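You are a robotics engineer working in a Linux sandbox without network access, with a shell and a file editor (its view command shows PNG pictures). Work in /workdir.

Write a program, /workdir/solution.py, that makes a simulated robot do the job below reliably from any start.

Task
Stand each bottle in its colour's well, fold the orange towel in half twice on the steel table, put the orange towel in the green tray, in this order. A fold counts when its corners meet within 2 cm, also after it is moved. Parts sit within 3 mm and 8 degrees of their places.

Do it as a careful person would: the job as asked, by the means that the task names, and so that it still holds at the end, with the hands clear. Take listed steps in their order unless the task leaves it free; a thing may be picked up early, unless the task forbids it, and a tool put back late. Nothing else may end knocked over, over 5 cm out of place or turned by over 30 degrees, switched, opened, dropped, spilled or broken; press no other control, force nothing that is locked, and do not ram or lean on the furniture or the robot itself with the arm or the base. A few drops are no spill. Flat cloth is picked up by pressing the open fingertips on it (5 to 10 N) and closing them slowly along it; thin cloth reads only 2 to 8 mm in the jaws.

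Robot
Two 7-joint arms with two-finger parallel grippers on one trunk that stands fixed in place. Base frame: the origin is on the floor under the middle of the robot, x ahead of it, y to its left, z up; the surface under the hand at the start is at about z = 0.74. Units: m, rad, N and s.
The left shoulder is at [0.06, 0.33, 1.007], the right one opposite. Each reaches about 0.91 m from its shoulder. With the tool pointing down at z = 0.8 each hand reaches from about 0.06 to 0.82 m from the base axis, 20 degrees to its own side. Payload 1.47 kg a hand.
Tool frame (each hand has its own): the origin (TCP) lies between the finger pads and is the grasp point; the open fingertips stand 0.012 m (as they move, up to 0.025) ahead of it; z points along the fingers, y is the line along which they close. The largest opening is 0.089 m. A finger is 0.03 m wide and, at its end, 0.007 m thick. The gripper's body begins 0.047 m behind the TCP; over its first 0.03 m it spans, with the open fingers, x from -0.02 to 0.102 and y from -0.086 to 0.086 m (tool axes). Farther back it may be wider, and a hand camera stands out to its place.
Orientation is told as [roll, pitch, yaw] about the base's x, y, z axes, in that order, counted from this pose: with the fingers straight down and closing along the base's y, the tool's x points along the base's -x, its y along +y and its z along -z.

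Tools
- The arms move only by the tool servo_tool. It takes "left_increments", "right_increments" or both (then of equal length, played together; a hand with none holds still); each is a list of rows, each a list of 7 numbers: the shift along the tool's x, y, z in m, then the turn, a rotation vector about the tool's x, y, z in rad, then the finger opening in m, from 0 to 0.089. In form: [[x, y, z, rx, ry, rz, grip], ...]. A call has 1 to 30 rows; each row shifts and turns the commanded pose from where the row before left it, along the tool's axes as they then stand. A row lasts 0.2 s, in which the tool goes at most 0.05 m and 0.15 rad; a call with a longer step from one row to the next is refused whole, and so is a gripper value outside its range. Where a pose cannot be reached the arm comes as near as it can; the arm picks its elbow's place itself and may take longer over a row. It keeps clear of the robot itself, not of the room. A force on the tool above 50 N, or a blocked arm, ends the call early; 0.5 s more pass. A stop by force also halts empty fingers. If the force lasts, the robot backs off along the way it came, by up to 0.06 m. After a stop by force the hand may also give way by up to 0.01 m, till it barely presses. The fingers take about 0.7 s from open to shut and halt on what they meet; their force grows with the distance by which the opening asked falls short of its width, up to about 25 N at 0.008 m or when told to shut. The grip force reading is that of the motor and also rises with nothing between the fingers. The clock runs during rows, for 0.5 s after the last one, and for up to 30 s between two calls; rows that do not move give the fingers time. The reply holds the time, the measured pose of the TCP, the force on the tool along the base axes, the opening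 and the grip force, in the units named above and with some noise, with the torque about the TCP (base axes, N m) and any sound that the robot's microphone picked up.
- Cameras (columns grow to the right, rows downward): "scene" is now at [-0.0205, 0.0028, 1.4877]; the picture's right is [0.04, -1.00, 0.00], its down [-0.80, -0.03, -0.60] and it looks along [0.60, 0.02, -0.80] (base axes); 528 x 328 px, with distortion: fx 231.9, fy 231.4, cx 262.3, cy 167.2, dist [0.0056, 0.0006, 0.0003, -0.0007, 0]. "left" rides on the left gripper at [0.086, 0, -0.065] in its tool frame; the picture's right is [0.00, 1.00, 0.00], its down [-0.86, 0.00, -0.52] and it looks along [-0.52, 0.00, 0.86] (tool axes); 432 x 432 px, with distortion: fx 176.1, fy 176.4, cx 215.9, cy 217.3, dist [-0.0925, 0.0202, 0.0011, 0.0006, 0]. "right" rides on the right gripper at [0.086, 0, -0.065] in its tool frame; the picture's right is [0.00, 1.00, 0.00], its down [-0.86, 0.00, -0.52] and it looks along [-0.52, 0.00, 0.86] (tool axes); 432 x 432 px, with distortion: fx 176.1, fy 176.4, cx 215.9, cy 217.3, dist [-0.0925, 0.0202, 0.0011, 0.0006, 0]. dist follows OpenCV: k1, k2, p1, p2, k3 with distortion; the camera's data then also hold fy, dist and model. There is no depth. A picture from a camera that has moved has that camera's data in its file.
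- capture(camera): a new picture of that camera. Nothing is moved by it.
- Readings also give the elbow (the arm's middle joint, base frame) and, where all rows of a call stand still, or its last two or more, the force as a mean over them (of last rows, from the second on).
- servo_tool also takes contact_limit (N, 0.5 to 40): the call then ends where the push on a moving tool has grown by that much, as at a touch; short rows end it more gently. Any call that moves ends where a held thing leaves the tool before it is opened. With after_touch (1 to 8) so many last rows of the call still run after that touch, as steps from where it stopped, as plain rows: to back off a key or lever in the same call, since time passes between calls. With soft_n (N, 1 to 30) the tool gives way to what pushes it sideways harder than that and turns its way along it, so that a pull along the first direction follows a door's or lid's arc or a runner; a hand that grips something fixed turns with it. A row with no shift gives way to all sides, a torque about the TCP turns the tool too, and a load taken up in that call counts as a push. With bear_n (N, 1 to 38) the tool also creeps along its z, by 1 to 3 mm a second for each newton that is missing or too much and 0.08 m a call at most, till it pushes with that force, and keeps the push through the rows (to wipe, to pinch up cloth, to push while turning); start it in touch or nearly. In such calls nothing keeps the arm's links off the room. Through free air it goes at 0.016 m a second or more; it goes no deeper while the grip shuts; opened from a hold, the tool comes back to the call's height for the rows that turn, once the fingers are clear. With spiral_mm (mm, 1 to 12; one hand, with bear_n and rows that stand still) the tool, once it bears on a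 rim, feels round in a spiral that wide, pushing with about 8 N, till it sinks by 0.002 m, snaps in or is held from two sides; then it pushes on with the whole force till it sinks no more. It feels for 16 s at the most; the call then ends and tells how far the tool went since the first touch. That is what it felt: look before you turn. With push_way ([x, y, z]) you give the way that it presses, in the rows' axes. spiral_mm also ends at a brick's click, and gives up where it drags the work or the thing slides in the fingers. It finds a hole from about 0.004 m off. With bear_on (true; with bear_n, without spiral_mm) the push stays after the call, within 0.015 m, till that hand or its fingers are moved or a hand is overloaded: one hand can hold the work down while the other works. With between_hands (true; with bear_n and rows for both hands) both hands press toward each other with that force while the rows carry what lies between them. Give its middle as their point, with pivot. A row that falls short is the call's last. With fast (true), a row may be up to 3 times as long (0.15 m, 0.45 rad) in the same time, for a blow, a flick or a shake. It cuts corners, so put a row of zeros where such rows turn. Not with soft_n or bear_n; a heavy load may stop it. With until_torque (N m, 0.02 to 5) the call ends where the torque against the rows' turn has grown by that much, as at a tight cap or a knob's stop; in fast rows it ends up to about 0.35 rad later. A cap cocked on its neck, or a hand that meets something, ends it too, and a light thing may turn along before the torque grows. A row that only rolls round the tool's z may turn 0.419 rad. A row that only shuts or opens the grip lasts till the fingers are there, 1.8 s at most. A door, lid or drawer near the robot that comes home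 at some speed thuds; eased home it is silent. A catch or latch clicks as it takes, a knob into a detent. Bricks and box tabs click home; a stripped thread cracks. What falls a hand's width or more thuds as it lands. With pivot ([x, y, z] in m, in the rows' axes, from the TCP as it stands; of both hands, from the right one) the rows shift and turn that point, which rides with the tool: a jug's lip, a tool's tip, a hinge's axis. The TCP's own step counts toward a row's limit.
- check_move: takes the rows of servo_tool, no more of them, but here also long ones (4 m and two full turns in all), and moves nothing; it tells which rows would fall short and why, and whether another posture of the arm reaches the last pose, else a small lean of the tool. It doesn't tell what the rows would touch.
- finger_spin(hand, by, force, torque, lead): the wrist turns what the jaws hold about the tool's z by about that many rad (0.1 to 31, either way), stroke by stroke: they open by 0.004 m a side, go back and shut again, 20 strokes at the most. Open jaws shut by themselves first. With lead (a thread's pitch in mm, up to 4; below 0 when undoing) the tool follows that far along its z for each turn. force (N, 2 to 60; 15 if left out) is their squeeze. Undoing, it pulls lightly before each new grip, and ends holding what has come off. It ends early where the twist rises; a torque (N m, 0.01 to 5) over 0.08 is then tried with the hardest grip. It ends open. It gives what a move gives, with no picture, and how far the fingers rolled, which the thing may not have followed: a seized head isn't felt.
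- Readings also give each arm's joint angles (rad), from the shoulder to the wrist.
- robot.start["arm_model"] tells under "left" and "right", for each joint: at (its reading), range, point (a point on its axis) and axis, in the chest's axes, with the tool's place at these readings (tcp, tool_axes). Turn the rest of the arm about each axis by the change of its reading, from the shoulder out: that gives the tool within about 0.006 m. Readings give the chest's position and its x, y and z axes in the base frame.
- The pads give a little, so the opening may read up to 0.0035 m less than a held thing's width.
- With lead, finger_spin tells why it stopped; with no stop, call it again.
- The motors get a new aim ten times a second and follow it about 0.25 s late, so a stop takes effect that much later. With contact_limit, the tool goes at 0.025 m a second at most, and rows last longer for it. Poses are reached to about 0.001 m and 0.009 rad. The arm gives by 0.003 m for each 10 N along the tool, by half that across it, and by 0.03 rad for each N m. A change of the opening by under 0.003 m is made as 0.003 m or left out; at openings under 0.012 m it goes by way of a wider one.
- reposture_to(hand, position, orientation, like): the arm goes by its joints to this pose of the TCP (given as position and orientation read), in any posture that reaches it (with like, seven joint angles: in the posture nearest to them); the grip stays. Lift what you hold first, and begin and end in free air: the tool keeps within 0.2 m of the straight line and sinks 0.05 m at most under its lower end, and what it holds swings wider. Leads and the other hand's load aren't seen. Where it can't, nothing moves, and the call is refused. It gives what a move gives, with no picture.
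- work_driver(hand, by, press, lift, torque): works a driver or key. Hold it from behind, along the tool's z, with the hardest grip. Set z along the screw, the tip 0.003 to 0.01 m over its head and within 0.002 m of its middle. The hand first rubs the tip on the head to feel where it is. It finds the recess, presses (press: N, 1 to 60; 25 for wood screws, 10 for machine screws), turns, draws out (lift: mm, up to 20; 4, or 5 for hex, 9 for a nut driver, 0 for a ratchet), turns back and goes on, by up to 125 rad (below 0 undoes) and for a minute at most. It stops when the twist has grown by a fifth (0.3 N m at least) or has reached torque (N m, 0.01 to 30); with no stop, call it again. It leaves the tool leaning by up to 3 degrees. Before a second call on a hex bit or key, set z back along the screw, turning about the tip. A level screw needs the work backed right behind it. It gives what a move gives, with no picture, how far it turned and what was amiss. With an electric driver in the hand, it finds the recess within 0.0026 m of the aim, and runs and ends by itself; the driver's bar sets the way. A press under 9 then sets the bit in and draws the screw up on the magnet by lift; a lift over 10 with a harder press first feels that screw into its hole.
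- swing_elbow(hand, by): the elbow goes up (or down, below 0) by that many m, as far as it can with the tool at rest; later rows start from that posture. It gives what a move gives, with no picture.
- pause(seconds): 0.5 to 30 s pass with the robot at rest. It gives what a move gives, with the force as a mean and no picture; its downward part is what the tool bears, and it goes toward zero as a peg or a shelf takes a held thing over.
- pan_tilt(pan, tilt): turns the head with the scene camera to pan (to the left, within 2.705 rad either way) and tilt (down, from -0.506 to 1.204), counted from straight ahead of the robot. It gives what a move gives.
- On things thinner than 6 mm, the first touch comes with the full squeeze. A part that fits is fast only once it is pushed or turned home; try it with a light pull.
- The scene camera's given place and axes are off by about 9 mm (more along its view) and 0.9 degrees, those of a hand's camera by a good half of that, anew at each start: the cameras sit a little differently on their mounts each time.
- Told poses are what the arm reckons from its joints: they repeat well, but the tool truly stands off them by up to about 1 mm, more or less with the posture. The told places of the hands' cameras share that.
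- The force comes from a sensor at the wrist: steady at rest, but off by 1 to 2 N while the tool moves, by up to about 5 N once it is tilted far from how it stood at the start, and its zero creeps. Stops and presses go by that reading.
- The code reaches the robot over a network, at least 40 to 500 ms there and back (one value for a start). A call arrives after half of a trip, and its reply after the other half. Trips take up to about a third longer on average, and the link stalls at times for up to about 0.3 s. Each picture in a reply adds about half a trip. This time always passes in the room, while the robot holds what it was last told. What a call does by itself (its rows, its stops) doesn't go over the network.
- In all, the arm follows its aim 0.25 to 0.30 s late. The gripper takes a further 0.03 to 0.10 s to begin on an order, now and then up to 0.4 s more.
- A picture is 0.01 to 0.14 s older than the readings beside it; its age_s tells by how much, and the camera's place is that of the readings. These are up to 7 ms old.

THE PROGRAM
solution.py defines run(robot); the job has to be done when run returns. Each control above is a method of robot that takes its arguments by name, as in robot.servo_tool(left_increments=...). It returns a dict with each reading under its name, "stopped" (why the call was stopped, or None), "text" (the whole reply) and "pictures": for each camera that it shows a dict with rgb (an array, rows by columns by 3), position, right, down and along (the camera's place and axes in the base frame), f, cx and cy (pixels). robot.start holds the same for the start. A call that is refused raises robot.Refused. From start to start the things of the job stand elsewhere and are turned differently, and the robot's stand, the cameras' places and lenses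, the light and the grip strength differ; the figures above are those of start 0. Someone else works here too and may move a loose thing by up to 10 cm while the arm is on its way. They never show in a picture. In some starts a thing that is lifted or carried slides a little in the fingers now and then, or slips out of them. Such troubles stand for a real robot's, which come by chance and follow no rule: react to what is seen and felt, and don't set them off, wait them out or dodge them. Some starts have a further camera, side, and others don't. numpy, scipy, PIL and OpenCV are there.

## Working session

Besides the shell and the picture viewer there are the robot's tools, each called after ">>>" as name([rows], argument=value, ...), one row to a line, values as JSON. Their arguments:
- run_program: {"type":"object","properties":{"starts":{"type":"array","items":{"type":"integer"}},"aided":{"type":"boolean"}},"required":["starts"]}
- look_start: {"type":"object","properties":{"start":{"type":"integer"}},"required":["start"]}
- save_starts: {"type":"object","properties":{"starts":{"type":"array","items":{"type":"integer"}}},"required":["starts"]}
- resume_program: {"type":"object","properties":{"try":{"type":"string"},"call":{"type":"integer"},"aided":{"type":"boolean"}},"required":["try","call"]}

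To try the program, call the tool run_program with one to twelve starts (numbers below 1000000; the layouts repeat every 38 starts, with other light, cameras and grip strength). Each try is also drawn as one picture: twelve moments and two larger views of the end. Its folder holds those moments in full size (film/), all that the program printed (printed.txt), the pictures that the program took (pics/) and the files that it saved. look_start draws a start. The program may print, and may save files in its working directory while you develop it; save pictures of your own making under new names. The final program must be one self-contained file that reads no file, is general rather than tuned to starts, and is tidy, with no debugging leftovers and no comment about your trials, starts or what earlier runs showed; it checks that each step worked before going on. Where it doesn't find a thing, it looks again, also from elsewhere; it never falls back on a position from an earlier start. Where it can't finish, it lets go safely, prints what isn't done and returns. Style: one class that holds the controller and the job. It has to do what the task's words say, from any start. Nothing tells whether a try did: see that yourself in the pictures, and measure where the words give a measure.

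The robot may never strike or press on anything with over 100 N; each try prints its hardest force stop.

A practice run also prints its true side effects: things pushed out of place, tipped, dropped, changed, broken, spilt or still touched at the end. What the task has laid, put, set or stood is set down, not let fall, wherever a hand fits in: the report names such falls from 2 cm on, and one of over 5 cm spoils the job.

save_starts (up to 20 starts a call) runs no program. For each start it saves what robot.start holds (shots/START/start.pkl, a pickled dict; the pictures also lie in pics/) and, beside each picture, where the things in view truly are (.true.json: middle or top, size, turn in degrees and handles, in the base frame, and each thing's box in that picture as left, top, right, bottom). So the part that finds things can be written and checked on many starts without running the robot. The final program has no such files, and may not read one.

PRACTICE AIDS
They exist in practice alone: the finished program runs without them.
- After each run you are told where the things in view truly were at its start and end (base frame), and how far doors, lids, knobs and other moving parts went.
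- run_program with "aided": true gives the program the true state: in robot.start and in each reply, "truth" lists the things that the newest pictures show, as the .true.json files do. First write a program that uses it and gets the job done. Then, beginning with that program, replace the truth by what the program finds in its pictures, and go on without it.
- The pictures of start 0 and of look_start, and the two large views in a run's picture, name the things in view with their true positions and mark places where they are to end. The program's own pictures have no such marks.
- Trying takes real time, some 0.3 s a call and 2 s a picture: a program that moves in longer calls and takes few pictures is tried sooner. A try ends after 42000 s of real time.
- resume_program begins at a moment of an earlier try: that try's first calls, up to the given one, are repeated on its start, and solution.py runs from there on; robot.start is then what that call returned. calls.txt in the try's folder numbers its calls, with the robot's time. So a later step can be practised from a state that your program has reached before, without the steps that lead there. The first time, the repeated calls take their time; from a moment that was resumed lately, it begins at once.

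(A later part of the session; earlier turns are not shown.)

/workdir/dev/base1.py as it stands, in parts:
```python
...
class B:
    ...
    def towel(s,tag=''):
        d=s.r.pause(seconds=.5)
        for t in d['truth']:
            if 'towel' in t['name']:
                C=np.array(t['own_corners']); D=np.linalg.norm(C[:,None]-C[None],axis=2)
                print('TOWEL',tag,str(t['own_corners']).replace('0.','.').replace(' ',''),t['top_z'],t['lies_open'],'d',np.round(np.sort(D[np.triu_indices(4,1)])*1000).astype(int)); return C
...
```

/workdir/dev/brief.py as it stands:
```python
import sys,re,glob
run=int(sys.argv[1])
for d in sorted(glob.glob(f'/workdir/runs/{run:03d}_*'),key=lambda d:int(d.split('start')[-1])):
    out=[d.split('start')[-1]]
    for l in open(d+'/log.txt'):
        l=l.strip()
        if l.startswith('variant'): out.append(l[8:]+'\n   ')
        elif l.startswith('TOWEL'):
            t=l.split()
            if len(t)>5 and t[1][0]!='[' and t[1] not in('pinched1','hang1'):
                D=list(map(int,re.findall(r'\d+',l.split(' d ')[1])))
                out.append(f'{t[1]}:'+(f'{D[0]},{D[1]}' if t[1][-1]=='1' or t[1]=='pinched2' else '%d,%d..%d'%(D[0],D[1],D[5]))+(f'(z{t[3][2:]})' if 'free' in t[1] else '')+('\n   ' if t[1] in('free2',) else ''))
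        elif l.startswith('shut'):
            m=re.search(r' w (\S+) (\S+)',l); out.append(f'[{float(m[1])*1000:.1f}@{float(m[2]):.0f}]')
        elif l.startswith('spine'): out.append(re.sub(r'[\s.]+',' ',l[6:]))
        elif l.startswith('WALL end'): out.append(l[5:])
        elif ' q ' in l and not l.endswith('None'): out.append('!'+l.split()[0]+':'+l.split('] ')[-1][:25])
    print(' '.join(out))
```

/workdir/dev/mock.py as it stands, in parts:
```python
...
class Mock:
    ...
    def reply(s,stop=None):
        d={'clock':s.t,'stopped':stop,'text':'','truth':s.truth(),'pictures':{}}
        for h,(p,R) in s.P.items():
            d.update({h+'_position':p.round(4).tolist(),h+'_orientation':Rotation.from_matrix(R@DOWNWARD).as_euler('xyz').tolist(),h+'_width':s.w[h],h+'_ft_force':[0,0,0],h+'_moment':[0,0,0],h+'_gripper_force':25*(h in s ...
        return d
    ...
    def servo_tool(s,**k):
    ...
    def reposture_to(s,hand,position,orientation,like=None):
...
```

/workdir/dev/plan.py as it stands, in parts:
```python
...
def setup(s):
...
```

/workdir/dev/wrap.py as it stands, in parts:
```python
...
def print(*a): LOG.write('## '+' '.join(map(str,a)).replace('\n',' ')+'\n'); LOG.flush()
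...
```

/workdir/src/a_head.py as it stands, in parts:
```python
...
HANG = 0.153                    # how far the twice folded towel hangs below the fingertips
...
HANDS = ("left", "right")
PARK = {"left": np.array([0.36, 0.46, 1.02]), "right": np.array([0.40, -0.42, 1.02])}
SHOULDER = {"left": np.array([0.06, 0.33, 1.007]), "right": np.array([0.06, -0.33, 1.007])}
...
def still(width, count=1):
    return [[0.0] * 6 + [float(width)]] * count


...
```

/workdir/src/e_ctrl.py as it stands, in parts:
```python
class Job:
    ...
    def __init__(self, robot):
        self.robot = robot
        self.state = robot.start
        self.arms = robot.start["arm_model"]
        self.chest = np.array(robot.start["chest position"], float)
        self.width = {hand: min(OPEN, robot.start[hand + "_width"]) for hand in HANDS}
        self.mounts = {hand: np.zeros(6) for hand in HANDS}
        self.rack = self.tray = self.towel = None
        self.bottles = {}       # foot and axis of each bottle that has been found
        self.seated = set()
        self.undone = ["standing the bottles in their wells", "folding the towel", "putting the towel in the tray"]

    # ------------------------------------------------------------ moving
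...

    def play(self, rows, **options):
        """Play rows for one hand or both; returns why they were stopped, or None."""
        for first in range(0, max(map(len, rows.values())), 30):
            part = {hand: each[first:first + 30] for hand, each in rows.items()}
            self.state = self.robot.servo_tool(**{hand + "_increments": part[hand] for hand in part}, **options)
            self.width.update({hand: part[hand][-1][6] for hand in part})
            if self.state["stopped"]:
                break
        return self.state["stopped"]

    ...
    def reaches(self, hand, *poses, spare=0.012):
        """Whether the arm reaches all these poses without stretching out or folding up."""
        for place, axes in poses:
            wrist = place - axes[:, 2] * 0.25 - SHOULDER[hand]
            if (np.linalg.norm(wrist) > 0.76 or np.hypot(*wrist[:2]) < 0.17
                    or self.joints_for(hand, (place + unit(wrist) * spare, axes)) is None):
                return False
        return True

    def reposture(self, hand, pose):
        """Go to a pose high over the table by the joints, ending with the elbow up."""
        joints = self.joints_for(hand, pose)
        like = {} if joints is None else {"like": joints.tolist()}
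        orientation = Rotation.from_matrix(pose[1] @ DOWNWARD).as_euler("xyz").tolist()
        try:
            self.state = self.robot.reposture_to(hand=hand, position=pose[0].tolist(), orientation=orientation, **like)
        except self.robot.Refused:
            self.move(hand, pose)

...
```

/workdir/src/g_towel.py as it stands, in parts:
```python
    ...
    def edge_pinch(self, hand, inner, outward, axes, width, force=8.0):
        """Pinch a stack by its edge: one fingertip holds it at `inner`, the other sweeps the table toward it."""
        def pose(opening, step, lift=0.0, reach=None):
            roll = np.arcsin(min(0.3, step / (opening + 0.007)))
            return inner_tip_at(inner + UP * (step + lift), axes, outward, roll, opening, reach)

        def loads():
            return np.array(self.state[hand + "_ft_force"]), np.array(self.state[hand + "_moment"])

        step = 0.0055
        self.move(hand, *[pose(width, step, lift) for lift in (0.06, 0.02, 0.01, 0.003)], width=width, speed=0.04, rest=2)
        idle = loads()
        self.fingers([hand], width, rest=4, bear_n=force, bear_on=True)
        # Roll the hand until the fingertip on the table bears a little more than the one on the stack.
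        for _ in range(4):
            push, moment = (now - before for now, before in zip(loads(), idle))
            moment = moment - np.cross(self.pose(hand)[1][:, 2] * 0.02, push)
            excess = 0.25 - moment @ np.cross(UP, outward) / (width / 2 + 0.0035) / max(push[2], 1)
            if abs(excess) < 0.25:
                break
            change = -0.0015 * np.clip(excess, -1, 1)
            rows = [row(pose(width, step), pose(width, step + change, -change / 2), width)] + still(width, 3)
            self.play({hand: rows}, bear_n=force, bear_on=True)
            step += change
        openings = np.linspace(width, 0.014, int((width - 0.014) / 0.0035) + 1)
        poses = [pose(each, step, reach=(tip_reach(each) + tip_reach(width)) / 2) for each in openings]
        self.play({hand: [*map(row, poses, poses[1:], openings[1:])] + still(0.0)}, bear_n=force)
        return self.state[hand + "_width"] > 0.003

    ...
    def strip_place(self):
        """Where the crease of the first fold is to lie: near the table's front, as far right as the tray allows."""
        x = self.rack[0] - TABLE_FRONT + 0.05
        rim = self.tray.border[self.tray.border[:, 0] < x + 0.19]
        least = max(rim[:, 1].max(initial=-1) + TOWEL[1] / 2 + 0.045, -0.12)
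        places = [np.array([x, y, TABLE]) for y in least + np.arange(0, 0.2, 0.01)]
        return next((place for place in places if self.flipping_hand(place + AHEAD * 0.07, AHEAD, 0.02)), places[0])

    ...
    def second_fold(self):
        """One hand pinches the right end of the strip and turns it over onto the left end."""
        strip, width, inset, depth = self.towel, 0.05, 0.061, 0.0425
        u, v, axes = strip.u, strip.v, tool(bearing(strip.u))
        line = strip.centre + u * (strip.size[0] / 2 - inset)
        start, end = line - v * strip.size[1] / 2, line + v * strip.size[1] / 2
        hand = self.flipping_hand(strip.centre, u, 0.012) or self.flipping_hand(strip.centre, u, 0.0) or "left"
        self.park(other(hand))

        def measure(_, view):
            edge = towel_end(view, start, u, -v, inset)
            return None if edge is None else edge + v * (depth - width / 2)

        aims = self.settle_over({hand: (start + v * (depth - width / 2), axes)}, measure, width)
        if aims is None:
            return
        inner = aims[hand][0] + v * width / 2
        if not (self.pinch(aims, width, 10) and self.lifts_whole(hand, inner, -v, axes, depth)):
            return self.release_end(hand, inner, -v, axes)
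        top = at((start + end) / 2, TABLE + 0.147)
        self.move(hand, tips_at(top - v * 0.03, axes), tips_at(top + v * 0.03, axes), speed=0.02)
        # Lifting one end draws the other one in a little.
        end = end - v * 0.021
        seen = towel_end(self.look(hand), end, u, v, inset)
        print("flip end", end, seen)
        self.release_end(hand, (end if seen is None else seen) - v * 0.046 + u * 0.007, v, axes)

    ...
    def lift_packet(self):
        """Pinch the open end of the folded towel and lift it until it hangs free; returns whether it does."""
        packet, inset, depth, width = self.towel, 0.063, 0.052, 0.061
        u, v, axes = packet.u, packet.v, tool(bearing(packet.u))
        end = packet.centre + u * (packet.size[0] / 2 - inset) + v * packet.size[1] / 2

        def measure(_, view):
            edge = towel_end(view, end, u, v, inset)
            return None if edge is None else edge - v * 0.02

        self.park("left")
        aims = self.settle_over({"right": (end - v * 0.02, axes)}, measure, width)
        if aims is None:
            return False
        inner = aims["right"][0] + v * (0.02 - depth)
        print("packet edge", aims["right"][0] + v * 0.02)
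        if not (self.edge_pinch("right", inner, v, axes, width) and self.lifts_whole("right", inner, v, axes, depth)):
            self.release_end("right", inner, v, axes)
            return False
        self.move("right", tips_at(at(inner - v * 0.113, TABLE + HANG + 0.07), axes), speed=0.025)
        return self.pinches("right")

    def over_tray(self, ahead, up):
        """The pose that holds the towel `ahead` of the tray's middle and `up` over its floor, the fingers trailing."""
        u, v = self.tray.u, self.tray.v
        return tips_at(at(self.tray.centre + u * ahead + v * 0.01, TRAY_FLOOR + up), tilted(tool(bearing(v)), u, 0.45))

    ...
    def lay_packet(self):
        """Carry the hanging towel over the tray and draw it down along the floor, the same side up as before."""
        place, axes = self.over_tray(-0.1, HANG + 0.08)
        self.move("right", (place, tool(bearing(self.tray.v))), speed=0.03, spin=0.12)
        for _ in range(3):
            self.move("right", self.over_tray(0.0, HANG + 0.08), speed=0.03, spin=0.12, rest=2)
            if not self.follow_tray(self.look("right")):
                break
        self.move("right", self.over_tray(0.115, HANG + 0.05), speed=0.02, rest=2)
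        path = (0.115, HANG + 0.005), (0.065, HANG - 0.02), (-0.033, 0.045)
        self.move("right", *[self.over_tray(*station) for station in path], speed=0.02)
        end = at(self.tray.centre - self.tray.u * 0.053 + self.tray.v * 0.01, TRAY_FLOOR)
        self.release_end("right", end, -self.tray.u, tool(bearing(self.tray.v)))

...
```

View /workdir/dev/a.png

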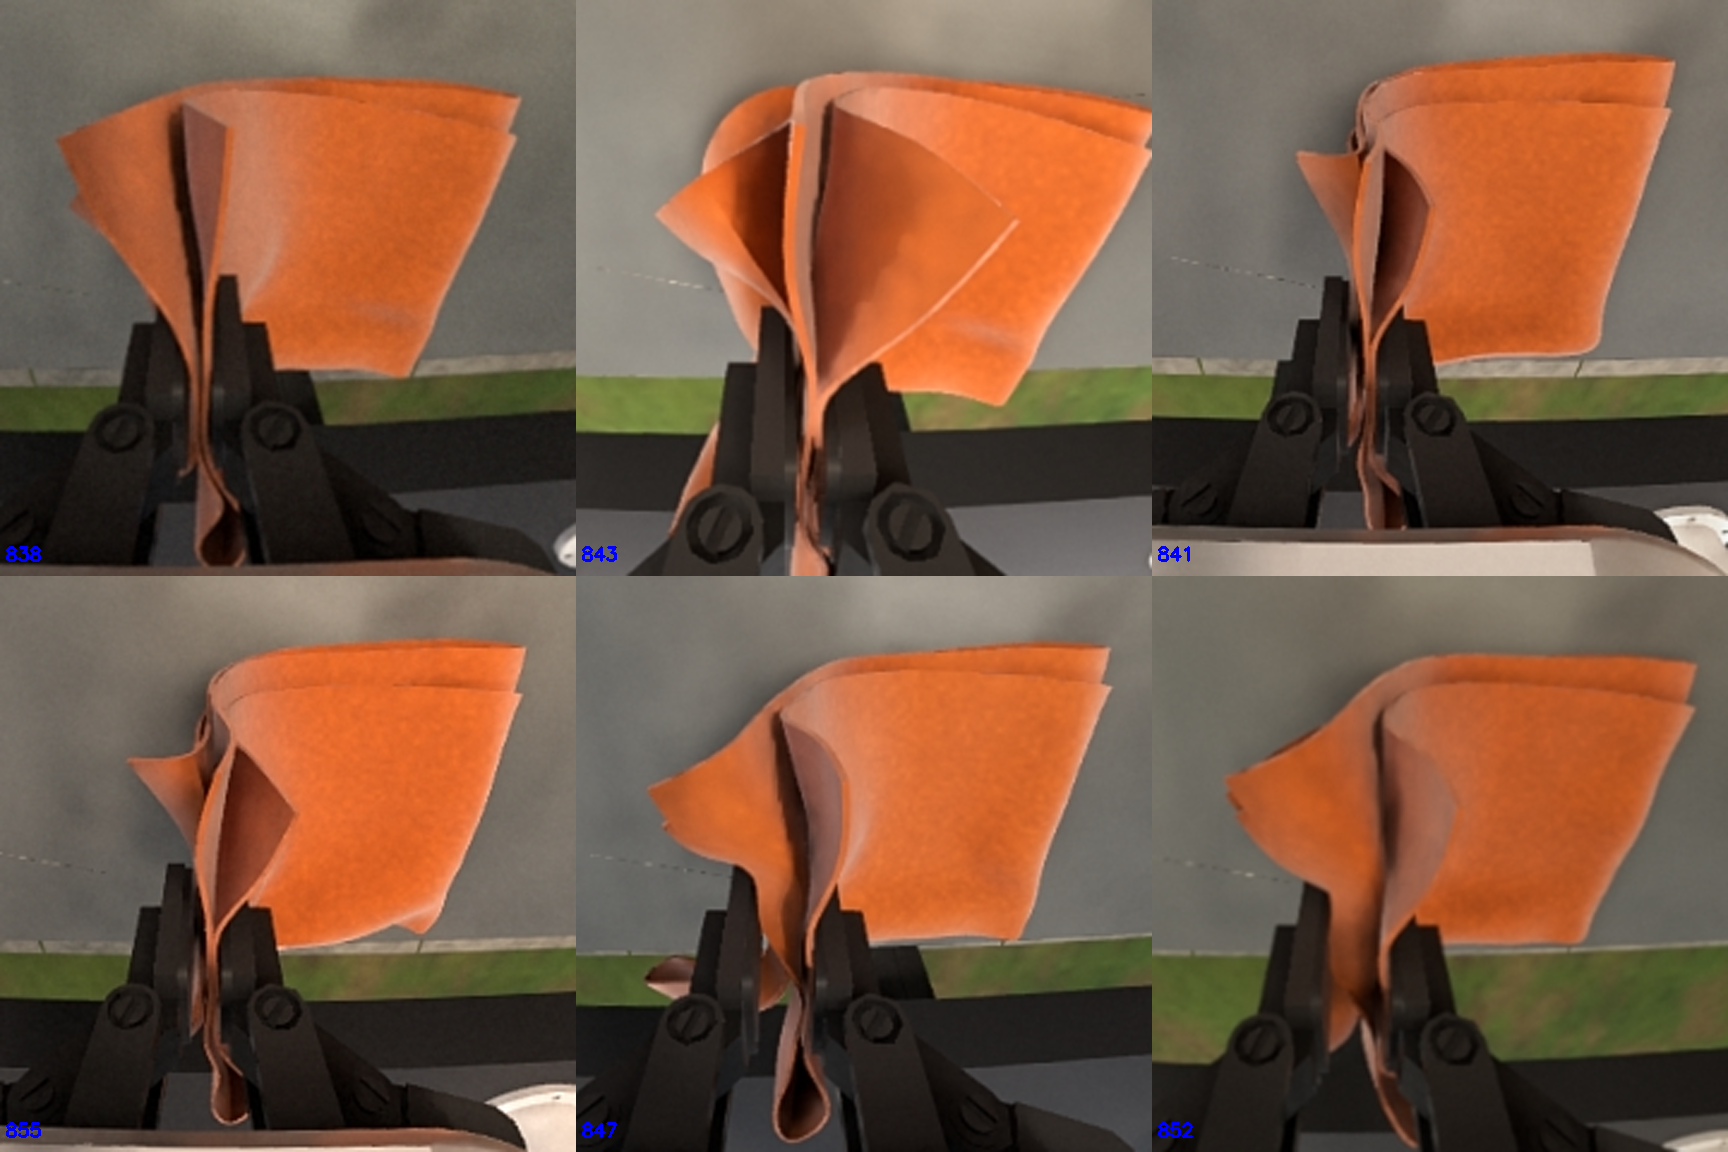

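```bash
cd /workdir; cat dev/cloth3.py | cut -c1-220; for r in 13 14 15; do echo RUN $r; python3 dev/brief.py $r | cut -c1-330; done
```

```text
def tcp(tip,R): return np.array(tip,float)-R[:,2]*.024
def letgo(b,h,d,R,Q,opening=.028):
    b.fingers([h],opening); p=b.pose(h)[0]
    b.path('up',{h:[(p-Q[:,2]*.035,Q,None),(at(p-Q[:,2]*.035,.90),R,None)]},v=.025)
def lay(b,h,E,d,L,R,roll,z0):
    """tips end at E; L hangs below the tips"""
    Q=rolled(R,d,roll); S=E-d*(L+.005); zt=z0+.014+.012*roll
    b.move(h,tcp(at(S-d*.015,z0+L+.045),R),R,v=.03,w=.12,still=2); b.towel('hang')
    b.path('lay',{h:[(tcp(at(S-d*.015,z0+L+.005),R),R,None),(tcp(at(S+d*.04,z0+L-.02),R),R,None),(tcp(at(E,zt),Q),Q,None)]},v=.02)
    letgo(b,h,d,R,Q)
UP=np.array([0,0,1.])
def edgepinch(b,h,e,d,R,D,dz,F,level,gap=.013):
    I=at(e-d*D,.74); w=D+gap
    def pose(w,dz,up=0.,ah=None):
        r=np.arcsin(min(.4,dz/(w+.007))); Q=rolled(R,d,r); n=d*np.cos(r)-UP*np.sin(r)
        return I+UP*(dz+up)+n*w/2-Q[:,2]*(tipz(w)-.74 if ah is None else ah),Q
    b.path('above',{h:[(*pose(w,dz,u),w) for u in (.06,.02,.01,.003)]})
    M0,F0=np.array(b.last[h+'_moment']),np.array(b.last[h+'_ft_force'])
    def share():
        f=np.array(b.last[h+'_ft_force'])-F0; m=np.array(b.last[h+'_moment'])-M0-np.cross(b.pose(h)[1][:,2]*.02,f)
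        s=-(m@np.cross(UP,d))/(w/2+.0035)/max(f[2],1); print('share %.2f f %.1f dz %.1f z %.1f'%(s,f[2],dz*1000,(b.pose(h)[0][2]-pose(w,dz)[0][2])*1000)); return s
    def row(A,Bq,g): return [*map(float,A[1].T@(Bq[0]-A[0])),*map(float,Rot.from_matrix(A[1].T@Bq[1]).as_rotvec()),float(g)]
    b.fingers([h],w,n=2,bear_n=F,bear_on=True); s=share()
    for it in range(level):
        if abs(s)<.3: break
        z=dz-.0015*np.clip(s,-1,1)
        b.last=b.r.servo_tool(**{h+'_increments':[row(pose(w,dz),pose(w,z,(dz-z)/2),w)]+[[0]*6+[w]]*3},bear_n=F,bear_on=True); dz=z; s=share()
    ws=np.linspace(w,.014,int((w-.014)/.0035)+1); P=[pose(g,dz,ah=(tipz(g)+tipz(w))/2-.74) for g in ws]
    rows=[row(A,Bq,g) for A,Bq,g in zip(P,P[1:],ws[1:])]+[[0]*7]
    b.last=b.r.servo_tool(**{h+'_increments':rows},bear_n=F); b.grip[h]=0; b.rep('shut',[h])
RUN 13
37 0 0.045 5 0.036 0 0 0.048
    [3.2@2] [3.2@4] free1:5,8(z758) [6.0@11] pinched2:5,8 hang2:9,14..31 free2:5,9..18(z777)
    [ 16 -60 77 ] [3.2@28] hang4:26,28..42 free4:8,23..40(z772) [ 16 -75 68 ] [4.0@5] hang5:12,35..50 free5:10,33..47(z777) [ 27 -71 69 ] [6.8@10] hang3:42,43..67 free3:13,39..53(z776) end 1823
75 1 0.035 5 0.026 0 0 0.078
    [2.7@7] [2.7@5] free1:6,9(z758) [6.3@22] pinched2:5,9 hang2:13,18..29 free2:9,15..26(z78)
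    [ 41 -74 66 ] [7.1@9] hang4:15,18..32 free4:6,7..23(z77) [ 15 -80 66 ] [8.0@22] hang5:16,31..58 free5:12,13..43(z774) [ 38 -76 71 ] [4.4@5] hang3:19,30..77 free3:3,16..59(z784) end 1720
113 2 0.045 5 0.016 0 0 0.048
    [2.9@8] [2.9@6] free1:6,8(z758) [5.1@26] pinched2:5,8 hang2:5,14..31 free2:5,9..22(z773)
    [ 12 -64 84 ] [8.0@12] hang4:15,22..45 free4:9,13..39(z774) [ 26 -81 71 ] [8.0@26] hang5:20,21..66 free5:17,18..72(z778) [ 26 -76 76 ] [10.9@23] hang3:49,82..213 free3:45,73..216(z783) end 1604
151 3 0.035 5 0.011 0 0 0.078
    [3.3@3] [3.3@4] free1:5,9(z758) [11.6@23] pinched2:6,9 hang2:52,75..202 free2:13,100..206(z775)
    [ 16 -45 84 ] [9.6@22] hang4:21,146..255 free4:5,135..266(z771) [ 23 -39 75 ] [5.3@2] hang5:100,110..248 free5:70,80..173(z786) [ 13 -60 55 ] [2.6@5] hang3:95,102..175 free3:56,64..195(z789) end 1338
189 4 0.045 0 0.036 0 0 0.048
    [3.2@4] [2.8@7] free1:6,9(z758) [4.3@28] pinched2:6,9 hang2:7,15..36 free2:5,9..21(z77)
    [ 9 -67 73 ] [6.4@9] hang4:23,37..72 free4:35,35..59(z776) [ 8 -81 66 ] [10.4@28] hang5:27,35..116 free5:28,44..98(z773) [ 15 -63 73 ] [9.2@28] hang3:54,75..166 free3:48,71..171(z777) end 1548
227 5 0.055 5 0.046 0 0 0.078
    [3.3@3] [2.3@27] free1:5,9(z759) [8.3@17] pinched2:6,12 hang2:8,12..38 free2:6,12..23(z77)
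    [ 25 -72 73 ] [4.3@28] hang4:8,26..63 free4:6,34..65(z764) [ 19 -77 64 ] [7.9@8] hang5:53,55..129 free5:50,54..130(z771) [ 16 -79 77 ] [7.9@13] hang3:56,74..163 free3:50,72..155(z778) end 1901
265 6 0.045 1 0.025 0.5 0 0.048
    [2.8@10] [2.8@7] free1:6,9(z758) [5.3@28] pinched2:6,9 hang2:9,18..34 free2:4,8..19(z768)
    [ 16 -78 64 ] [4.7@28] hang4:14,15..36 free4:4,5..20(z765) [ 15 -75 71 ] [6.5@9] hang5:12,19..35 free5:5,6..24(z76) [ 15 -72 72 ] [6.8@24] hang3:13,26..36 free3:5,12..31(z763) end 1422
303 7 0.055 1 0.035 0.5 0 0.078
    [2.5@28] [2.5@28] free1:5,8(z758) [6.7@12] pinched2:5,9 hang2:12,17..41 free2:4,11..20(z778)
    [ 27 -72 61 ] [4.8@28] hang4:12,15..53 free4:8,11..26(z776) [ 23 -72 62 ] [9.5@27] hang5:55,105..170 free5:31,55..92(z768) [ 11 -61 65 ] [7.6@21] hang3:87,89..169 free3:57,79..196(z795) end 1555
341 8 0.04 1 0.028 0.3 0 0.048
    [3.3@4] [2.9@10] free1:5,9(z759) [5.3@26] pinched2:6,9 hang2:6,12..24 free2:7,9..22(z777)
    [ 16 -72 56 ] [7.3@23] hang4:20,20..38 free4:5,9..26(z778) [ 27 -69 59 ] [7.3@23] hang5:13,21..47 free5:7,13..24(z776) [ 25 -69 62 ] [13.2@26] hang3:9,14..45 free3:4,5..34(z78) end 1447
379 9 0.045 5 -0.004 0 0 0.078
    [2.8@10] [2.8@5] free1:6,9(z758) [4.3@7] pinched2:5,9 hang2:8,13..34 free2:3,7..38(z769)
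    [ 35 -83 76 ] [4.8@6] hang4:23,26..48 free4:10,12..46(z765) [ 32 -77 84 ] [4.8@6] hang5:18,20..70 free5:13,25..76(z773) [ 33 -86 80 ] [2.8@3] hang3:12,32..117 free3:5,32..118(z777) end 1777
417 10 0.04 5 0.031 0 1 0.048
    [3.2@4] [2.9@5] free1:5,9(z758) [6.4@8] pinched2:5,9 hang2:7,18..32 free2:8,12..24(z772)
    [ 9 -70 61 ] [6.1@6] hang4:45,47..104 free4:31,37..80(z77) [ 14 -76 53 ] [6.1@19] hang5:42,54..148 free5:37,47..123(z767) [ 19 -69 71 ] [8.0@26] hang3:37,55..128 free3:31,64..143(z775) end 2044
455 11 0.05 1 0.03 0.65 1 0.078
    [3.2@2] [3.6@2] free1:6,10(z758) [11.6@22] pinched2:6,10 hang2:37,57..132 free2:16,94..201(z78)
    [ 15 -60 74 ] [2.0@22] hang4:63,81..140 free4:44,65..120(z771) [ 3 -41 64 ] [2.0@22] hang5:34,81..138 free5:5,93..164(z771) [ 11 -57 44 ] [2.4@22] hang3:12,72..121 free3:12,59..143(z782) end 1490
RUN 14
494 0 0 0.045 0.025 0.5
    [3.7@3] [2.8@6] free1:6,9(z758) [6.4@8] pinched2:6,9 hang2:14,15..26 free2:6,11..23(z77)
    [ 22 -79 56 ] [4.8@28] hang3:10,16..20 free3:5,6..18(z775) end 1080
498 4 0.02 0.045 0.025 0.5
    [2.3@22] [3.5@3] free1:5,6(z758) [7.0@7] pinched2:6,7 hang2:8,21..39 free2:6,6..24(z771)
    [ 13 -66 75 ] [6.2@10] hang3:6,14..33 free3:5,9..28(z775) end 1115
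500 6 0.04 0.045 0.025 0.5
    [3.3@3] [3.3@3] free1:6,9(z758) [4.3@28] pinched2:7,13 hang2:8,11..50 free2:9,12..29(z767)
    [ 22 -77 60 ] [6.3@8] hang3:12,13..26 free3:6,6..11(z773) end 1100
503 9 0 0.04 0.02 0.5
    [3.2@4] [2.4@22] free1:6,10(z758) [6.8@7] pinched2:5,11 hang2:21,31..61 free2:5,7..37(z778)
    [ 18 -68 69 ] [4.0@3] hang3:12,21..27 free3:6,21..29(z777) end 1209
504 10 0.02 0.04 0.02 0.5
    [2.7@4] [2.7@5] free1:6,9(z758) [6.9@22] pinched2:6,23 hang2:8,18..36 free2:8,19..34(z779)
    [ 27 -70 73 ] [5.1@4] hang3:20,24..57 free3:17,21..47(z779) end 1043
507 13 0.04 0.04 0.02 0.5
    [3.2@5] [2.9@7] free1:5,9(z758) [6.1@9] pinched2:5,10 hang2:11,14..23 free2:4,4..15(z771)
    [ 16 -68 77 ] [6.4@13] hang3:13,16..24 free3:8,10..25(z773) end 1078
510 16 0 0.045 0.025 0.5
    [2.3@27] [2.8@7] free1:5,9(z758) [6.4@9] pinched2:6,9 hang2:12,18..29 free2:6,8..19(z77)
    [ 9 -72 68 ] [3.7@28] hang3:12,17..59 free3:8,12..31(z774) end 1113
513 19 0.02 0.045 0.025 0.5
    [2.3@28] [2.3@28] free1:7,9(z758) [6.4@10] pinched2:6,13 hang2:20,23..64 free2:8,12..34(z774)
    [ 16 -70 75 ] [3.7@28] hang3:10,13..27 free3:5,8..16(z781) end 1047
515 21 0.04 0.045 0.025 0.5
    [2.8@10] [3.2@4] free1:6,8(z758) [4.6@28] pinched2:5,11 hang2:9,14..58 free2:11,11..28(z773)
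    [ 19 -65 78 ] [5.3@7] hang3:5,16..26 free3:5,11..22(z778) end 1096
520 26 0 0.042 0.025 0.4
    [2.8@5] [2.8@7] free1:5,10(z758) [6.0@10] pinched2:6,10 hang2:10,12..36 free2:4,5..15(z765)
    [ 9 -69 69 ] [4.4@9] hang3:12,14..49 free3:5,8..42(z768) end 1197
523 29 0.02 0.042 0.025 0.4
    [3.1@5] [3.1@3] free1:6,7(z758) [5.9@4] pinched2:5,10 hang2:11,18..39 free2:10,12..32(z766)
    [ 22 -64 73 ] [5.1@19] hang3:15,25..62 free3:8,12..34(z769) end 1153
527 33 0.04 0.042 0.025 0.4
    [2.9@8] [2.9@6] free1:5,9(z766) [4.4@28] pinched2:5,11 hang2:17,21..60 free2:14,17..36(z782)
    [ 21 -79 63 ] [4.8@6] hang3:20,23..60 free3:13,21..52(z783) end 1120
RUN 15
37 0 0.02 0.048 0.02 0.048 0.45
    [2.7@8] [3.2@4] free1:5,8(z758) [7.6@12] pinched2:5,17 top2:5,16..255 laid2:5,15..69 free2:2,5..9(z767)
    [6.8@15] pinched4:17,17..45 hang:20,24..218 free4:11,17..223(z779) [10.8@26] pinched3:6,47..223 hang:7,107..240 free3:7,105..284(z8) end 1252
75 1 0.027 0.048 0.027 0.048 0.45
    [2.7@6] [2.7@8] free1:5,9(z758) [6.7@14] pinched2:5,15 top2:5,16..254 laid2:5,13..73 free2:3,5..12(z767)
    [8.0@27] pinched4:11,22..50 hang:12,30..248 free4:11,21..317(z769) [10.1@26] pinched3:10,22..276 hang:8,16..161 free3:20,28..181(z79) end 1074
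113 2 0.035 0.048 0.035 0.055 0.45
    [3.2@4] [2.9@6] free1:5,9(z758) [4.5@25] pinched2:5,10 top2:5,17..242 laid2:6,15..95 free2:6,12..71(z782)
    [8.0@20] pinched4:7,10..60 hang:5,8..222 free4:5,13..313(z79) [11.2@26] pinched3:5,14..295 hang:17,61..199 free3:22,67..216(z796) end 1138
151 3 0.046 0.048 0.046 0.055 0.45
    [3.3@3] [2.3@23] free1:6,9(z758) [4.3@4] pinched2:6,15 top2:6,92..248 laid2:6,86..199 free2:6,82..201(z779)
    [6.9@12] pinched4:6,81..190 hang:6,126..183 free4:6,159..335(z792) [11.6@23] pinched3:4,128..307 hang:103,109..232 free3:111,139..245(z808) end 1077
189 4 0.024 0.04 0.027 0.055 0.45
    [3.2@3] [3.2@4] free1:5,9(z759) [4.3@28] pinched2:5,17 top2:5,26..260 laid2:6,33..97 free2:6,8..96(z776)
    [4.1@16] pinched4:3,22..80 hang:36,57..112 free4:14,61..180(z772) [3.6@28] pinched3:12,71..153 hang:2,13..289 free3:3,21..317(z809) end 1215
227 5 0.03 0.055 0.03 0.062 0.45
    [2.6@8] [2.6@8] free1:5,9(z758) [5.0@28] pinched2:5,25 top2:5,22..249 laid2:5,22..86 free2:2,5..17(z767)
    [9.9@27] pinched4:10,24..74 hang:6,66..193 free4:14,25..208(z785) [7.3@20] pinched3:13,26..203 hang:8,107..219 free3:8,56..198(z789) end 1270
265 6 0.02 0.048 0.02 0.048 0
    [3.1@3] [2.8@7] free1:5,9(z758) [6.5@16] pinched2:5,16 top2:6,16..251 laid2:6,9..74 free2:5,6..12(z765)
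    [4.0@28] pinched4:22,35..62 hang:38,49..201 free4:11,29..231(z77) [4.3@8] pinched3:8,52..218 hang:4,70..255 free3:4,63..231(z796) end 1067
303 7 0.027 0.048 0.027 0.048 0
    [2.5@28] [2.5@28] free1:5,9(z758) [4.5@28] pinched2:5,10 top2:5,15..258 laid2:5,12..96 free2:5,7..21(z771)
    [4.5@28] pinched4:7,10..25 hang:7,8..226 free4:7,18..306(z773) [0.0@23] pinched3:5,24..287 hang:5,23..289 free3:5,23..289(z765) end 995
341 8 0.035 0.048 0.035 0.055 0
    [2.9@4] [2.9@4] free1:5,9(z758) [7.7@16] pinched2:4,5 top2:6,23..258 laid2:5,21..102 free2:5,8..83(z769)
    [12.8@25] pinched4:4,36..95 hang:19,28..105 free4:19,35..117(z787) [8.4@17] pinched3:12,15..106 hang:17,18..233 free3:18,21..191(z793) end 1131
379 9 0.046 0.048 0.046 0.055 0
    [2.8@4] [2.8@5] free1:5,9(z758) [2.8@6] pinched2:5,20 top2:5,94..248 laid2:5,104..225 free2:5,95..225(z78)
    [4.3@28] pinched4:5,88..214 hang:6,85..187 free4:6,94..259(z783) [4.1@28] pinched3:7,95..225 hang:11,100..193 free3:5,100..279(z785) end 1111
417 10 0.024 0.04 0.027 0.055 0
    [2.6@28] [2.6@28] free1:5,9(z758) [4.8@3] pinched2:5,34 top2:5,157..240 laid2:5,71..227 free2:5,28..229(z779)
    [12.2@27] pinched4:5,37..195 hang:15,45..122 free4:7,19..38(z797) [5.1@4] pinched3:9,24..37 !move:stopped in row 4 (right h hang:7,22..38 free3:7,22..38(z796) end 1127
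455 11 0.03 0.055 0.03 0.062 0
    [3.6@2] [2.4@22] free1:5,9(z758) [4.4@22] pinched2:5,19 top2:5,16..245 laid2:5,23..91 free2:5,6..22(z767)
    [7.2@8] pinched4:23,27..73 hang:25,47..256 free4:26,35..270(z781) [6.4@15] pinched3:33,62..245 hang:64,83..149 free3:66,70..114(z803) end 1124
```

```bash
cd /workdir && python3 - <<'EOF'
import re
s=open('src/a_head.py').read()
s=s.replace('''PARK = {"left": np.array([0.36, 0.46, 1.02]), "right": np.array([0.40, -0.42, 1.02])}''','''PARK = {"left": np.array([0.32, 0.58, 1.03]), "right": np.array([0.32, -0.58, 1.03])}
ACROSS = 0.28                   # how far a hand may go past the robot's middle, toward the parked hand''')
open('src/a_head.py','w').write(s)
s=open('src/e_ctrl.py').read()
s=s.replace('''            if (np.linalg.norm(wrist) > 0.76 or np.hypot(*wrist[:2]) < 0.17
''','''            across = max(place[1] * np.sign(-SHOULDER[hand][1]), abs(wrist[1]) * (wrist[1] * SHOULDER[hand][1] < 0) - 0.33)
            if (np.linalg.norm(wrist) > 0.76 or np.hypot(*wrist[:2]) < 0.17 or across > ACROSS
''')
s=s.replace('''            wrist = place - axes[:, 2] * 0.25 - SHOULDER[hand]
            across = max(place[1] * np.sign(-SHOULDER[hand][1]), abs(wrist[1]) * (wrist[1] * SHOULDER[hand][1] < 0) - 0.33)
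''','''            wrist = place - axes[:, 2] * 0.25
            across = max(place[1], wrist[1]) if hand == "right" else -min(place[1], wrist[1])
            wrist = wrist - SHOULDER[hand]
''')
s=s.replace('''        self.seated = set()
''','''        self.seated = set()
        self.knocks = 0
''')
s=s.replace('''            self.state = self.robot.servo_tool(**{hand + "_increments": part[hand] for hand in part}, **options)
''','''            self.note(self.robot.servo_tool(**{hand + "_increments": part[hand] for hand in part}, **options))
''')
s=s.replace('''            self.state = self.robot.reposture_to(hand=hand, position=pose[0].tolist(), orientation=orientation, **like)
''','''            self.note(self.robot.reposture_to(hand=hand, position=pose[0].tolist(), orientation=orientation, **like))
''')
s=s.replace('''    def play(self, rows, **options):''','''    def note(self, reply):
        """Keep a call's readings, and give up if the arms run into something again and again."""
        self.state = reply
        if any(words in (reply["stopped"] or "") for words in ("passed its limit", "blocked")):
            self.knocks += 1
            if self.knocks == 3:
                raise RuntimeError("the arms keep meeting something")

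    def play(self, rows, **options):''')
open('src/e_ctrl.py','w').write(s)
s=open('src/g_towel.py').read()
s=s.replace("- v * 0.046 + u * 0.007","- v * 0.049 + u * 0.003")
s=s.replace("packet, inset, depth, width = self.towel, 0.063, 0.052, 0.061","packet, inset, depth, width = self.towel, self.inset, 0.052, 0.061")
s=s.replace("still(0.0)}, bear_n=force)\n        return self.state[hand + \"_width\"] > 0.003","still(0.0, 3)}, bear_n=force)\n        return self.state[hand + \"_width\"] > 0.003")
s=s.replace("self.over_tray(0.115, HANG + 0.05)","self.over_tray(0.105, HANG + 0.05)").replace("(0.115, HANG + 0.005), (0.065, HANG - 0.02), (-0.033, 0.045)","(0.105, HANG + 0.005), (0.055, HANG - 0.02), (-0.043, 0.045)")
s=s.replace("self.tray.centre - self.tray.u * 0.053 + self.tray.v * 0.01","self.tray.centre - self.tray.u * 0.063").replace("self.tray.centre + u * ahead + v * 0.01","self.tray.centre + u * ahead")
open('src/g_towel.py','w').write(s)
EOF
cd dev; cat > t20.py <<'EOF'
from plan import *
for s in range(38):
    j=setup(s); p=j.strip_place(); B=np.array([b[0] for b in j.bottles.values()])
    near=B[(B[:,0]<p[0]+.3)]; t=j.towel.centre
    print(s,'strip %.2f'%p[1],'gap %.2f'%(near[:,1].min()-p[1]-.21),'gap0 %.2f'%(B[abs(B[:,0]-t[0])<.16][:,1].min()-t[1]-.21),end=' | ' if s%3<2 else '\n')
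EOF
python3 t20.py; nproc; seq 0 37 | xargs -P 8 -n 5 python3 plan.py | sed 's/np.float64//g' | cut -d'[' -f1 | sort -n
```

```text
0 strip -0.01 gap 0.12 gap0 0.06 | 1 strip -0.12 gap 0.12 gap0 0.07 | 2 strip -0.02 gap 0.12 gap0 0.09
3 strip -0.07 gap 0.07 gap0 0.05 | 4 strip -0.02 gap 0.07 gap0 0.03 | 5 strip -0.12 gap 0.03 gap0 0.06
6 strip 0.01 gap -0.00 gap0 0.05 | 7 strip -0.02 gap 0.06 gap0 0.07 | 8 strip -0.09 gap 0.08 gap0 0.03
9 strip -0.08 gap 0.07 gap0 0.03 | 10 strip 0.04 gap 0.04 gap0 0.04 | 11 strip 0.02 gap 0.02 gap0 0.04
12 strip -0.12 gap 0.04 gap0 0.02 | 13 strip -0.07 gap 0.01 gap0 0.05 | 14 strip -0.03 gap 0.02 gap0 0.03
15 strip -0.11 gap 0.10 gap0 0.05 | 16 strip 0.01 gap -0.01 gap0 0.06 | 17 strip -0.03 gap 0.02 gap0 0.04
18 strip -0.02 gap 0.04 gap0 0.08 | 19 strip -0.12 gap 0.05 gap0 0.04 | 20 strip -0.09 gap 0.09 gap0 0.04
21 strip 0.08 gap 0.01 gap0 0.03 | 22 strip -0.10 gap 0.09 gap0 0.03 | 23 strip -0.07 gap 0.09 gap0 0.06
24 strip -0.06 gap 0.11 gap0 0.04 | 25 strip 0.02 gap 0.03 gap0 0.06 | 26 strip 0.08 gap 0.00 gap0 0.03
27 strip -0.03 gap 0.04 gap0 0.06 | 28 strip -0.06 gap 0.03 gap0 0.00 | 29 strip 0.01 gap 0.09 gap0 0.06
30 strip 0.01 gap 0.08 gap0 0.04 | 31 strip 0.01 gap -0.03 gap0 0.01 | 32 strip 0.01 gap -0.08 gap0 0.05
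33 strip -0.09 gap 0.03 gap0 0.01 | 34 strip -0.10 gap 0.10 gap0 0.04 | 35 strip -0.00 gap 0.05 gap0 0.04
36 strip -0.04 gap 0.08 gap0 0.11 | 37 strip -0.08 gap 0.11 gap0 0.09 | 2
0 7 7 piL45:0.8 blL45:0.6 whL45:0.6 yeL0:0.4 puL45:0.7 reL0:0.3 grL0:0.1 24s y-0.01 left  111110 
1 7 7 piL60:0.7 blL45:0.6 whL45:0.6 yeL0:0.4 puL60:0.9 reL0:0.3 grL25:0.4 26s y-0.12 right  111110 
2 7 7 piL60:0.7 blL0:0.2 whL45:0.6 yeL0:0.4 puL45:0.6 reL0:0.3 grL25:0.4 25s y-0.02 left  111110 
3 7 7 piL60:0.8 blL45:0.6 whL45:0.6 yeL0:0.4 puR45:0.7 reL0:0.3 grR0:0.1 24s y-0.07 left  111110 
4 7 7 piL0:0.3>S piR45:0.6 blL45:0.6 whL45:0.6 yeL25:0.9 puR45:0.6 reL25:0.6 grR45:0.6 34s y-0.02 left  111111 
5 7 7 piR45:0.7 blR45:0.6 whL60:0.7 yeL25:0.6 puR25:0.6 reR25:0.6 grR25:0.4 23s y-0.12 right  111110 
6 7 7 blL60:0.7 piL0:0.6>S piR45:0.6 whL0:0.6>S whR45:0.6 yeL45:1.6 puR60:0.9 reL45:0.7 grL60:1.1 91s y0.01 left RELAY 111111 
7 7 7 piL60:0.7 blL45:0.6 whL45:0.6 yeL0:0.4 puR25:0.6 reL0:0.3 grL25:0.4 23s y-0.02 left  111111 
8 7 7 piL60:0.7 blL45:0.6 whL45:0.6 yeL0:0.4 reL0:0.3 puL60:1.0 grL25:0.4 16s y-0.09 right  111110 
9 7 7 piR45:0.8 blL45:0.6 whR45:0.6 yeL25:0.7 puL0:0.6>S puR25:0.6 reL25:0.6 grL45:0.7 9s y-0.08 right  111111 
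10 7 7 piL45:0.6 blL45:0.6 whL45:0.7 yeL0:0.4 puL45:0.8 reL45:0.7 grL0:0.1 24s y0.04 left RELAY 111111 
11 7 7 piR45:0.6 blL0:0.2 whR45:0.6 yeL0:0.4 puL45:0.6 reL0:0.3 grL25:0.4 25s y0.02 left  111111 
12 7 7 blR45:0.6 piL0:0.6>S piR45:0.6 whR45:0.6 yeL60:1.7 puL0:0.6>S puR60:1.0 reL45:0.7 grR60:0.8 47s y-0.12 right  111111 
13 7 7 piR45:0.6 blR0:0.4 whR45:0.6 yeL25:0.6 puL0:0.6>S puR0:0.3 reL0:0.4 grR0:0.1 24s y-0.07 left  111110 
14 7 7 piR45:0.6 blL45:0.6 whL45:0.6 yeL0:0.4 puR25:0.5 reL0:0.3 grL25:0.4 22s y-0.03 left  111111 
15 7 7 piR45:0.6 blL45:0.6 whR45:0.6 yeL0:0.4 puL60:0.9 reL0:0.3 grL25:0.4 24s y-0.11 right  111110 
16 7 7 piL0:0.6>S piR45:0.6 blL60:0.7 whL0:0.6>S whR45:0.6 yeL45:1.6 puR60:0.9 reL45:0.7 grL60:1.1 42s y0.01 left RELAY 111111 
17 7 7 piL0:0.6>S piR45:0.6 blR45:0.7 whL60:0.9 yeL25:0.7 puR60:0.9 reL25:0.6 grR45:0.6 34s y-0.03 left  111111 
18 7 7 piR45:0.6 blL45:0.6 whL45:0.6 yeL0:0.4 puL60:0.9 reL0:0.6 grL25:0.4 21s y-0.02 left  111111 
19 7 7 piR45:1.1 blL45:0.6 whL60:0.7 yeL25:0.7 puL0:0.6>S puR0:0.3 reL0:0.3 grR25:0.4 25s y-0.12 right  111110 
20 7 7 piL60:0.9 blL45:0.7 whR45:0.6 yeL0:0.4 puL60:0.9 reL0:0.3 grL25:0.4 24s y-0.09 right  111110 
21 7 7 piL45:0.6 blL45:0.6 whL45:0.7 yeL0:0.4 puL45:0.6 reL0:0.3 grL0:0.1 25s y0.08 left RELAY 111111 
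22 7 7 piL60:0.7 blL45:0.6 whR0:0.6 yeL0:0.4 puR0:0.2 reL0:0.3 grL25:0.4 25s y-0.10 right  111110 
23 7 7 piL0:0.6>S piR45:0.6 blL45:0.6 whL60:1.2 yeR25:0.6 puR45:0.7 reL0:0.3 grL45:0.6 28s y-0.07 left  111111 
24 7 7 piL0:0.3>S piR45:0.6 blL45:0.7 whR45:0.6 yeL25:0.7 reL25:0.6 grL45:0.6 puL60:1.6 42s y-0.06 right  111111 
25 7 7 piL60:0.8 blL0:0.3 whL45:0.6 yeL0:0.4 puL45:0.6 reL0:0.3 grL25:0.4 24s y0.02 left  111111 
26 7 7 piL60:0.9 blL45:0.6 whL45:0.6 yeL25:0.7 puL45:0.7 reL0:0.3 grL45:0.6 31s y0.08 left RELAY 111110 
27 7 7 piR45:0.6 blR45:0.6 whL60:1.0 yeL25:0.7 puL0:0.6>S puR25:0.5 reL25:0.6 grL45:0.7 36s y-0.03 left  111111 
28 7 7 piL0:0.6>S piR25:1.0 blL45:0.6 whL60:0.7 yeL25:0.8 puR25:0.6 reL25:0.6 grR45:0.6 35s y-0.06 right  111111 
29 7 7 piL0:0.4>S piR45:0.6 blL45:0.6 whL60:0.7 yeL45:1.8 reL45:0.7 grL45:0.8 puL60:2.3 29s y0.01 left RELAY 111111 
30 7 7 piL60:0.7 blL60:0.9 whL45:0.8 yeL25:0.7 puL45:0.7 reL0:0.3 grL45:0.6 30s y0.01 left RELAY 111110 
31 7 7 blL60:0.7 piL0:0.6>S piR45:0.6 whL0:0.6>S whR45:0.6 yeL45:1.6 reL45:0.7 grR45:0.8 puR60:0.9 59s y0.01 left RELAY 111111 
32 7 7 piR45:0.6 blR45:0.6 whR45:0.6 yeL60:1.7 puR45:1.4 reL45:0.7 grL0:0.6>S grR60:0.8 32s y0.01 left RELAY 111111 
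33 7 7 piR45:0.6 blL45:0.6 whL60:0.7 yeL45:0.8 puR45:0.7 reL60:1.6 grL60:0.9 26s y-0.09 right  111111 
34 7 7 piL0:0.6>S piR45:0.6 blR45:0.6 whL60:0.7 yeL25:0.7 puL0:0.7>S puR25:0.6 reL25:0.6 grR45:0.6 12s y-0.10 right  111111 
35 7 7 piL60:0.8 blL0:0.3 whL45:0.6 yeL0:0.4 puL45:0.6 reL0:0.3 grL25:0.4 24s y-0.00 left  111110 
36 7 7 piL0:0.7>S piR45:0.6 blL45:0.6 whL60:0.8 yeL25:0.7 puR45:0.7 reL25:0.6 grL45:0.7 36s y-0.04 left  111110 
37 7 7 piL60:1.0 blL45:0.6 whR45:0.6 yeL45:1.1 puL60:0.9 reL0:0.3 grL25:0.4 30s y-0.08 left  111111 
```

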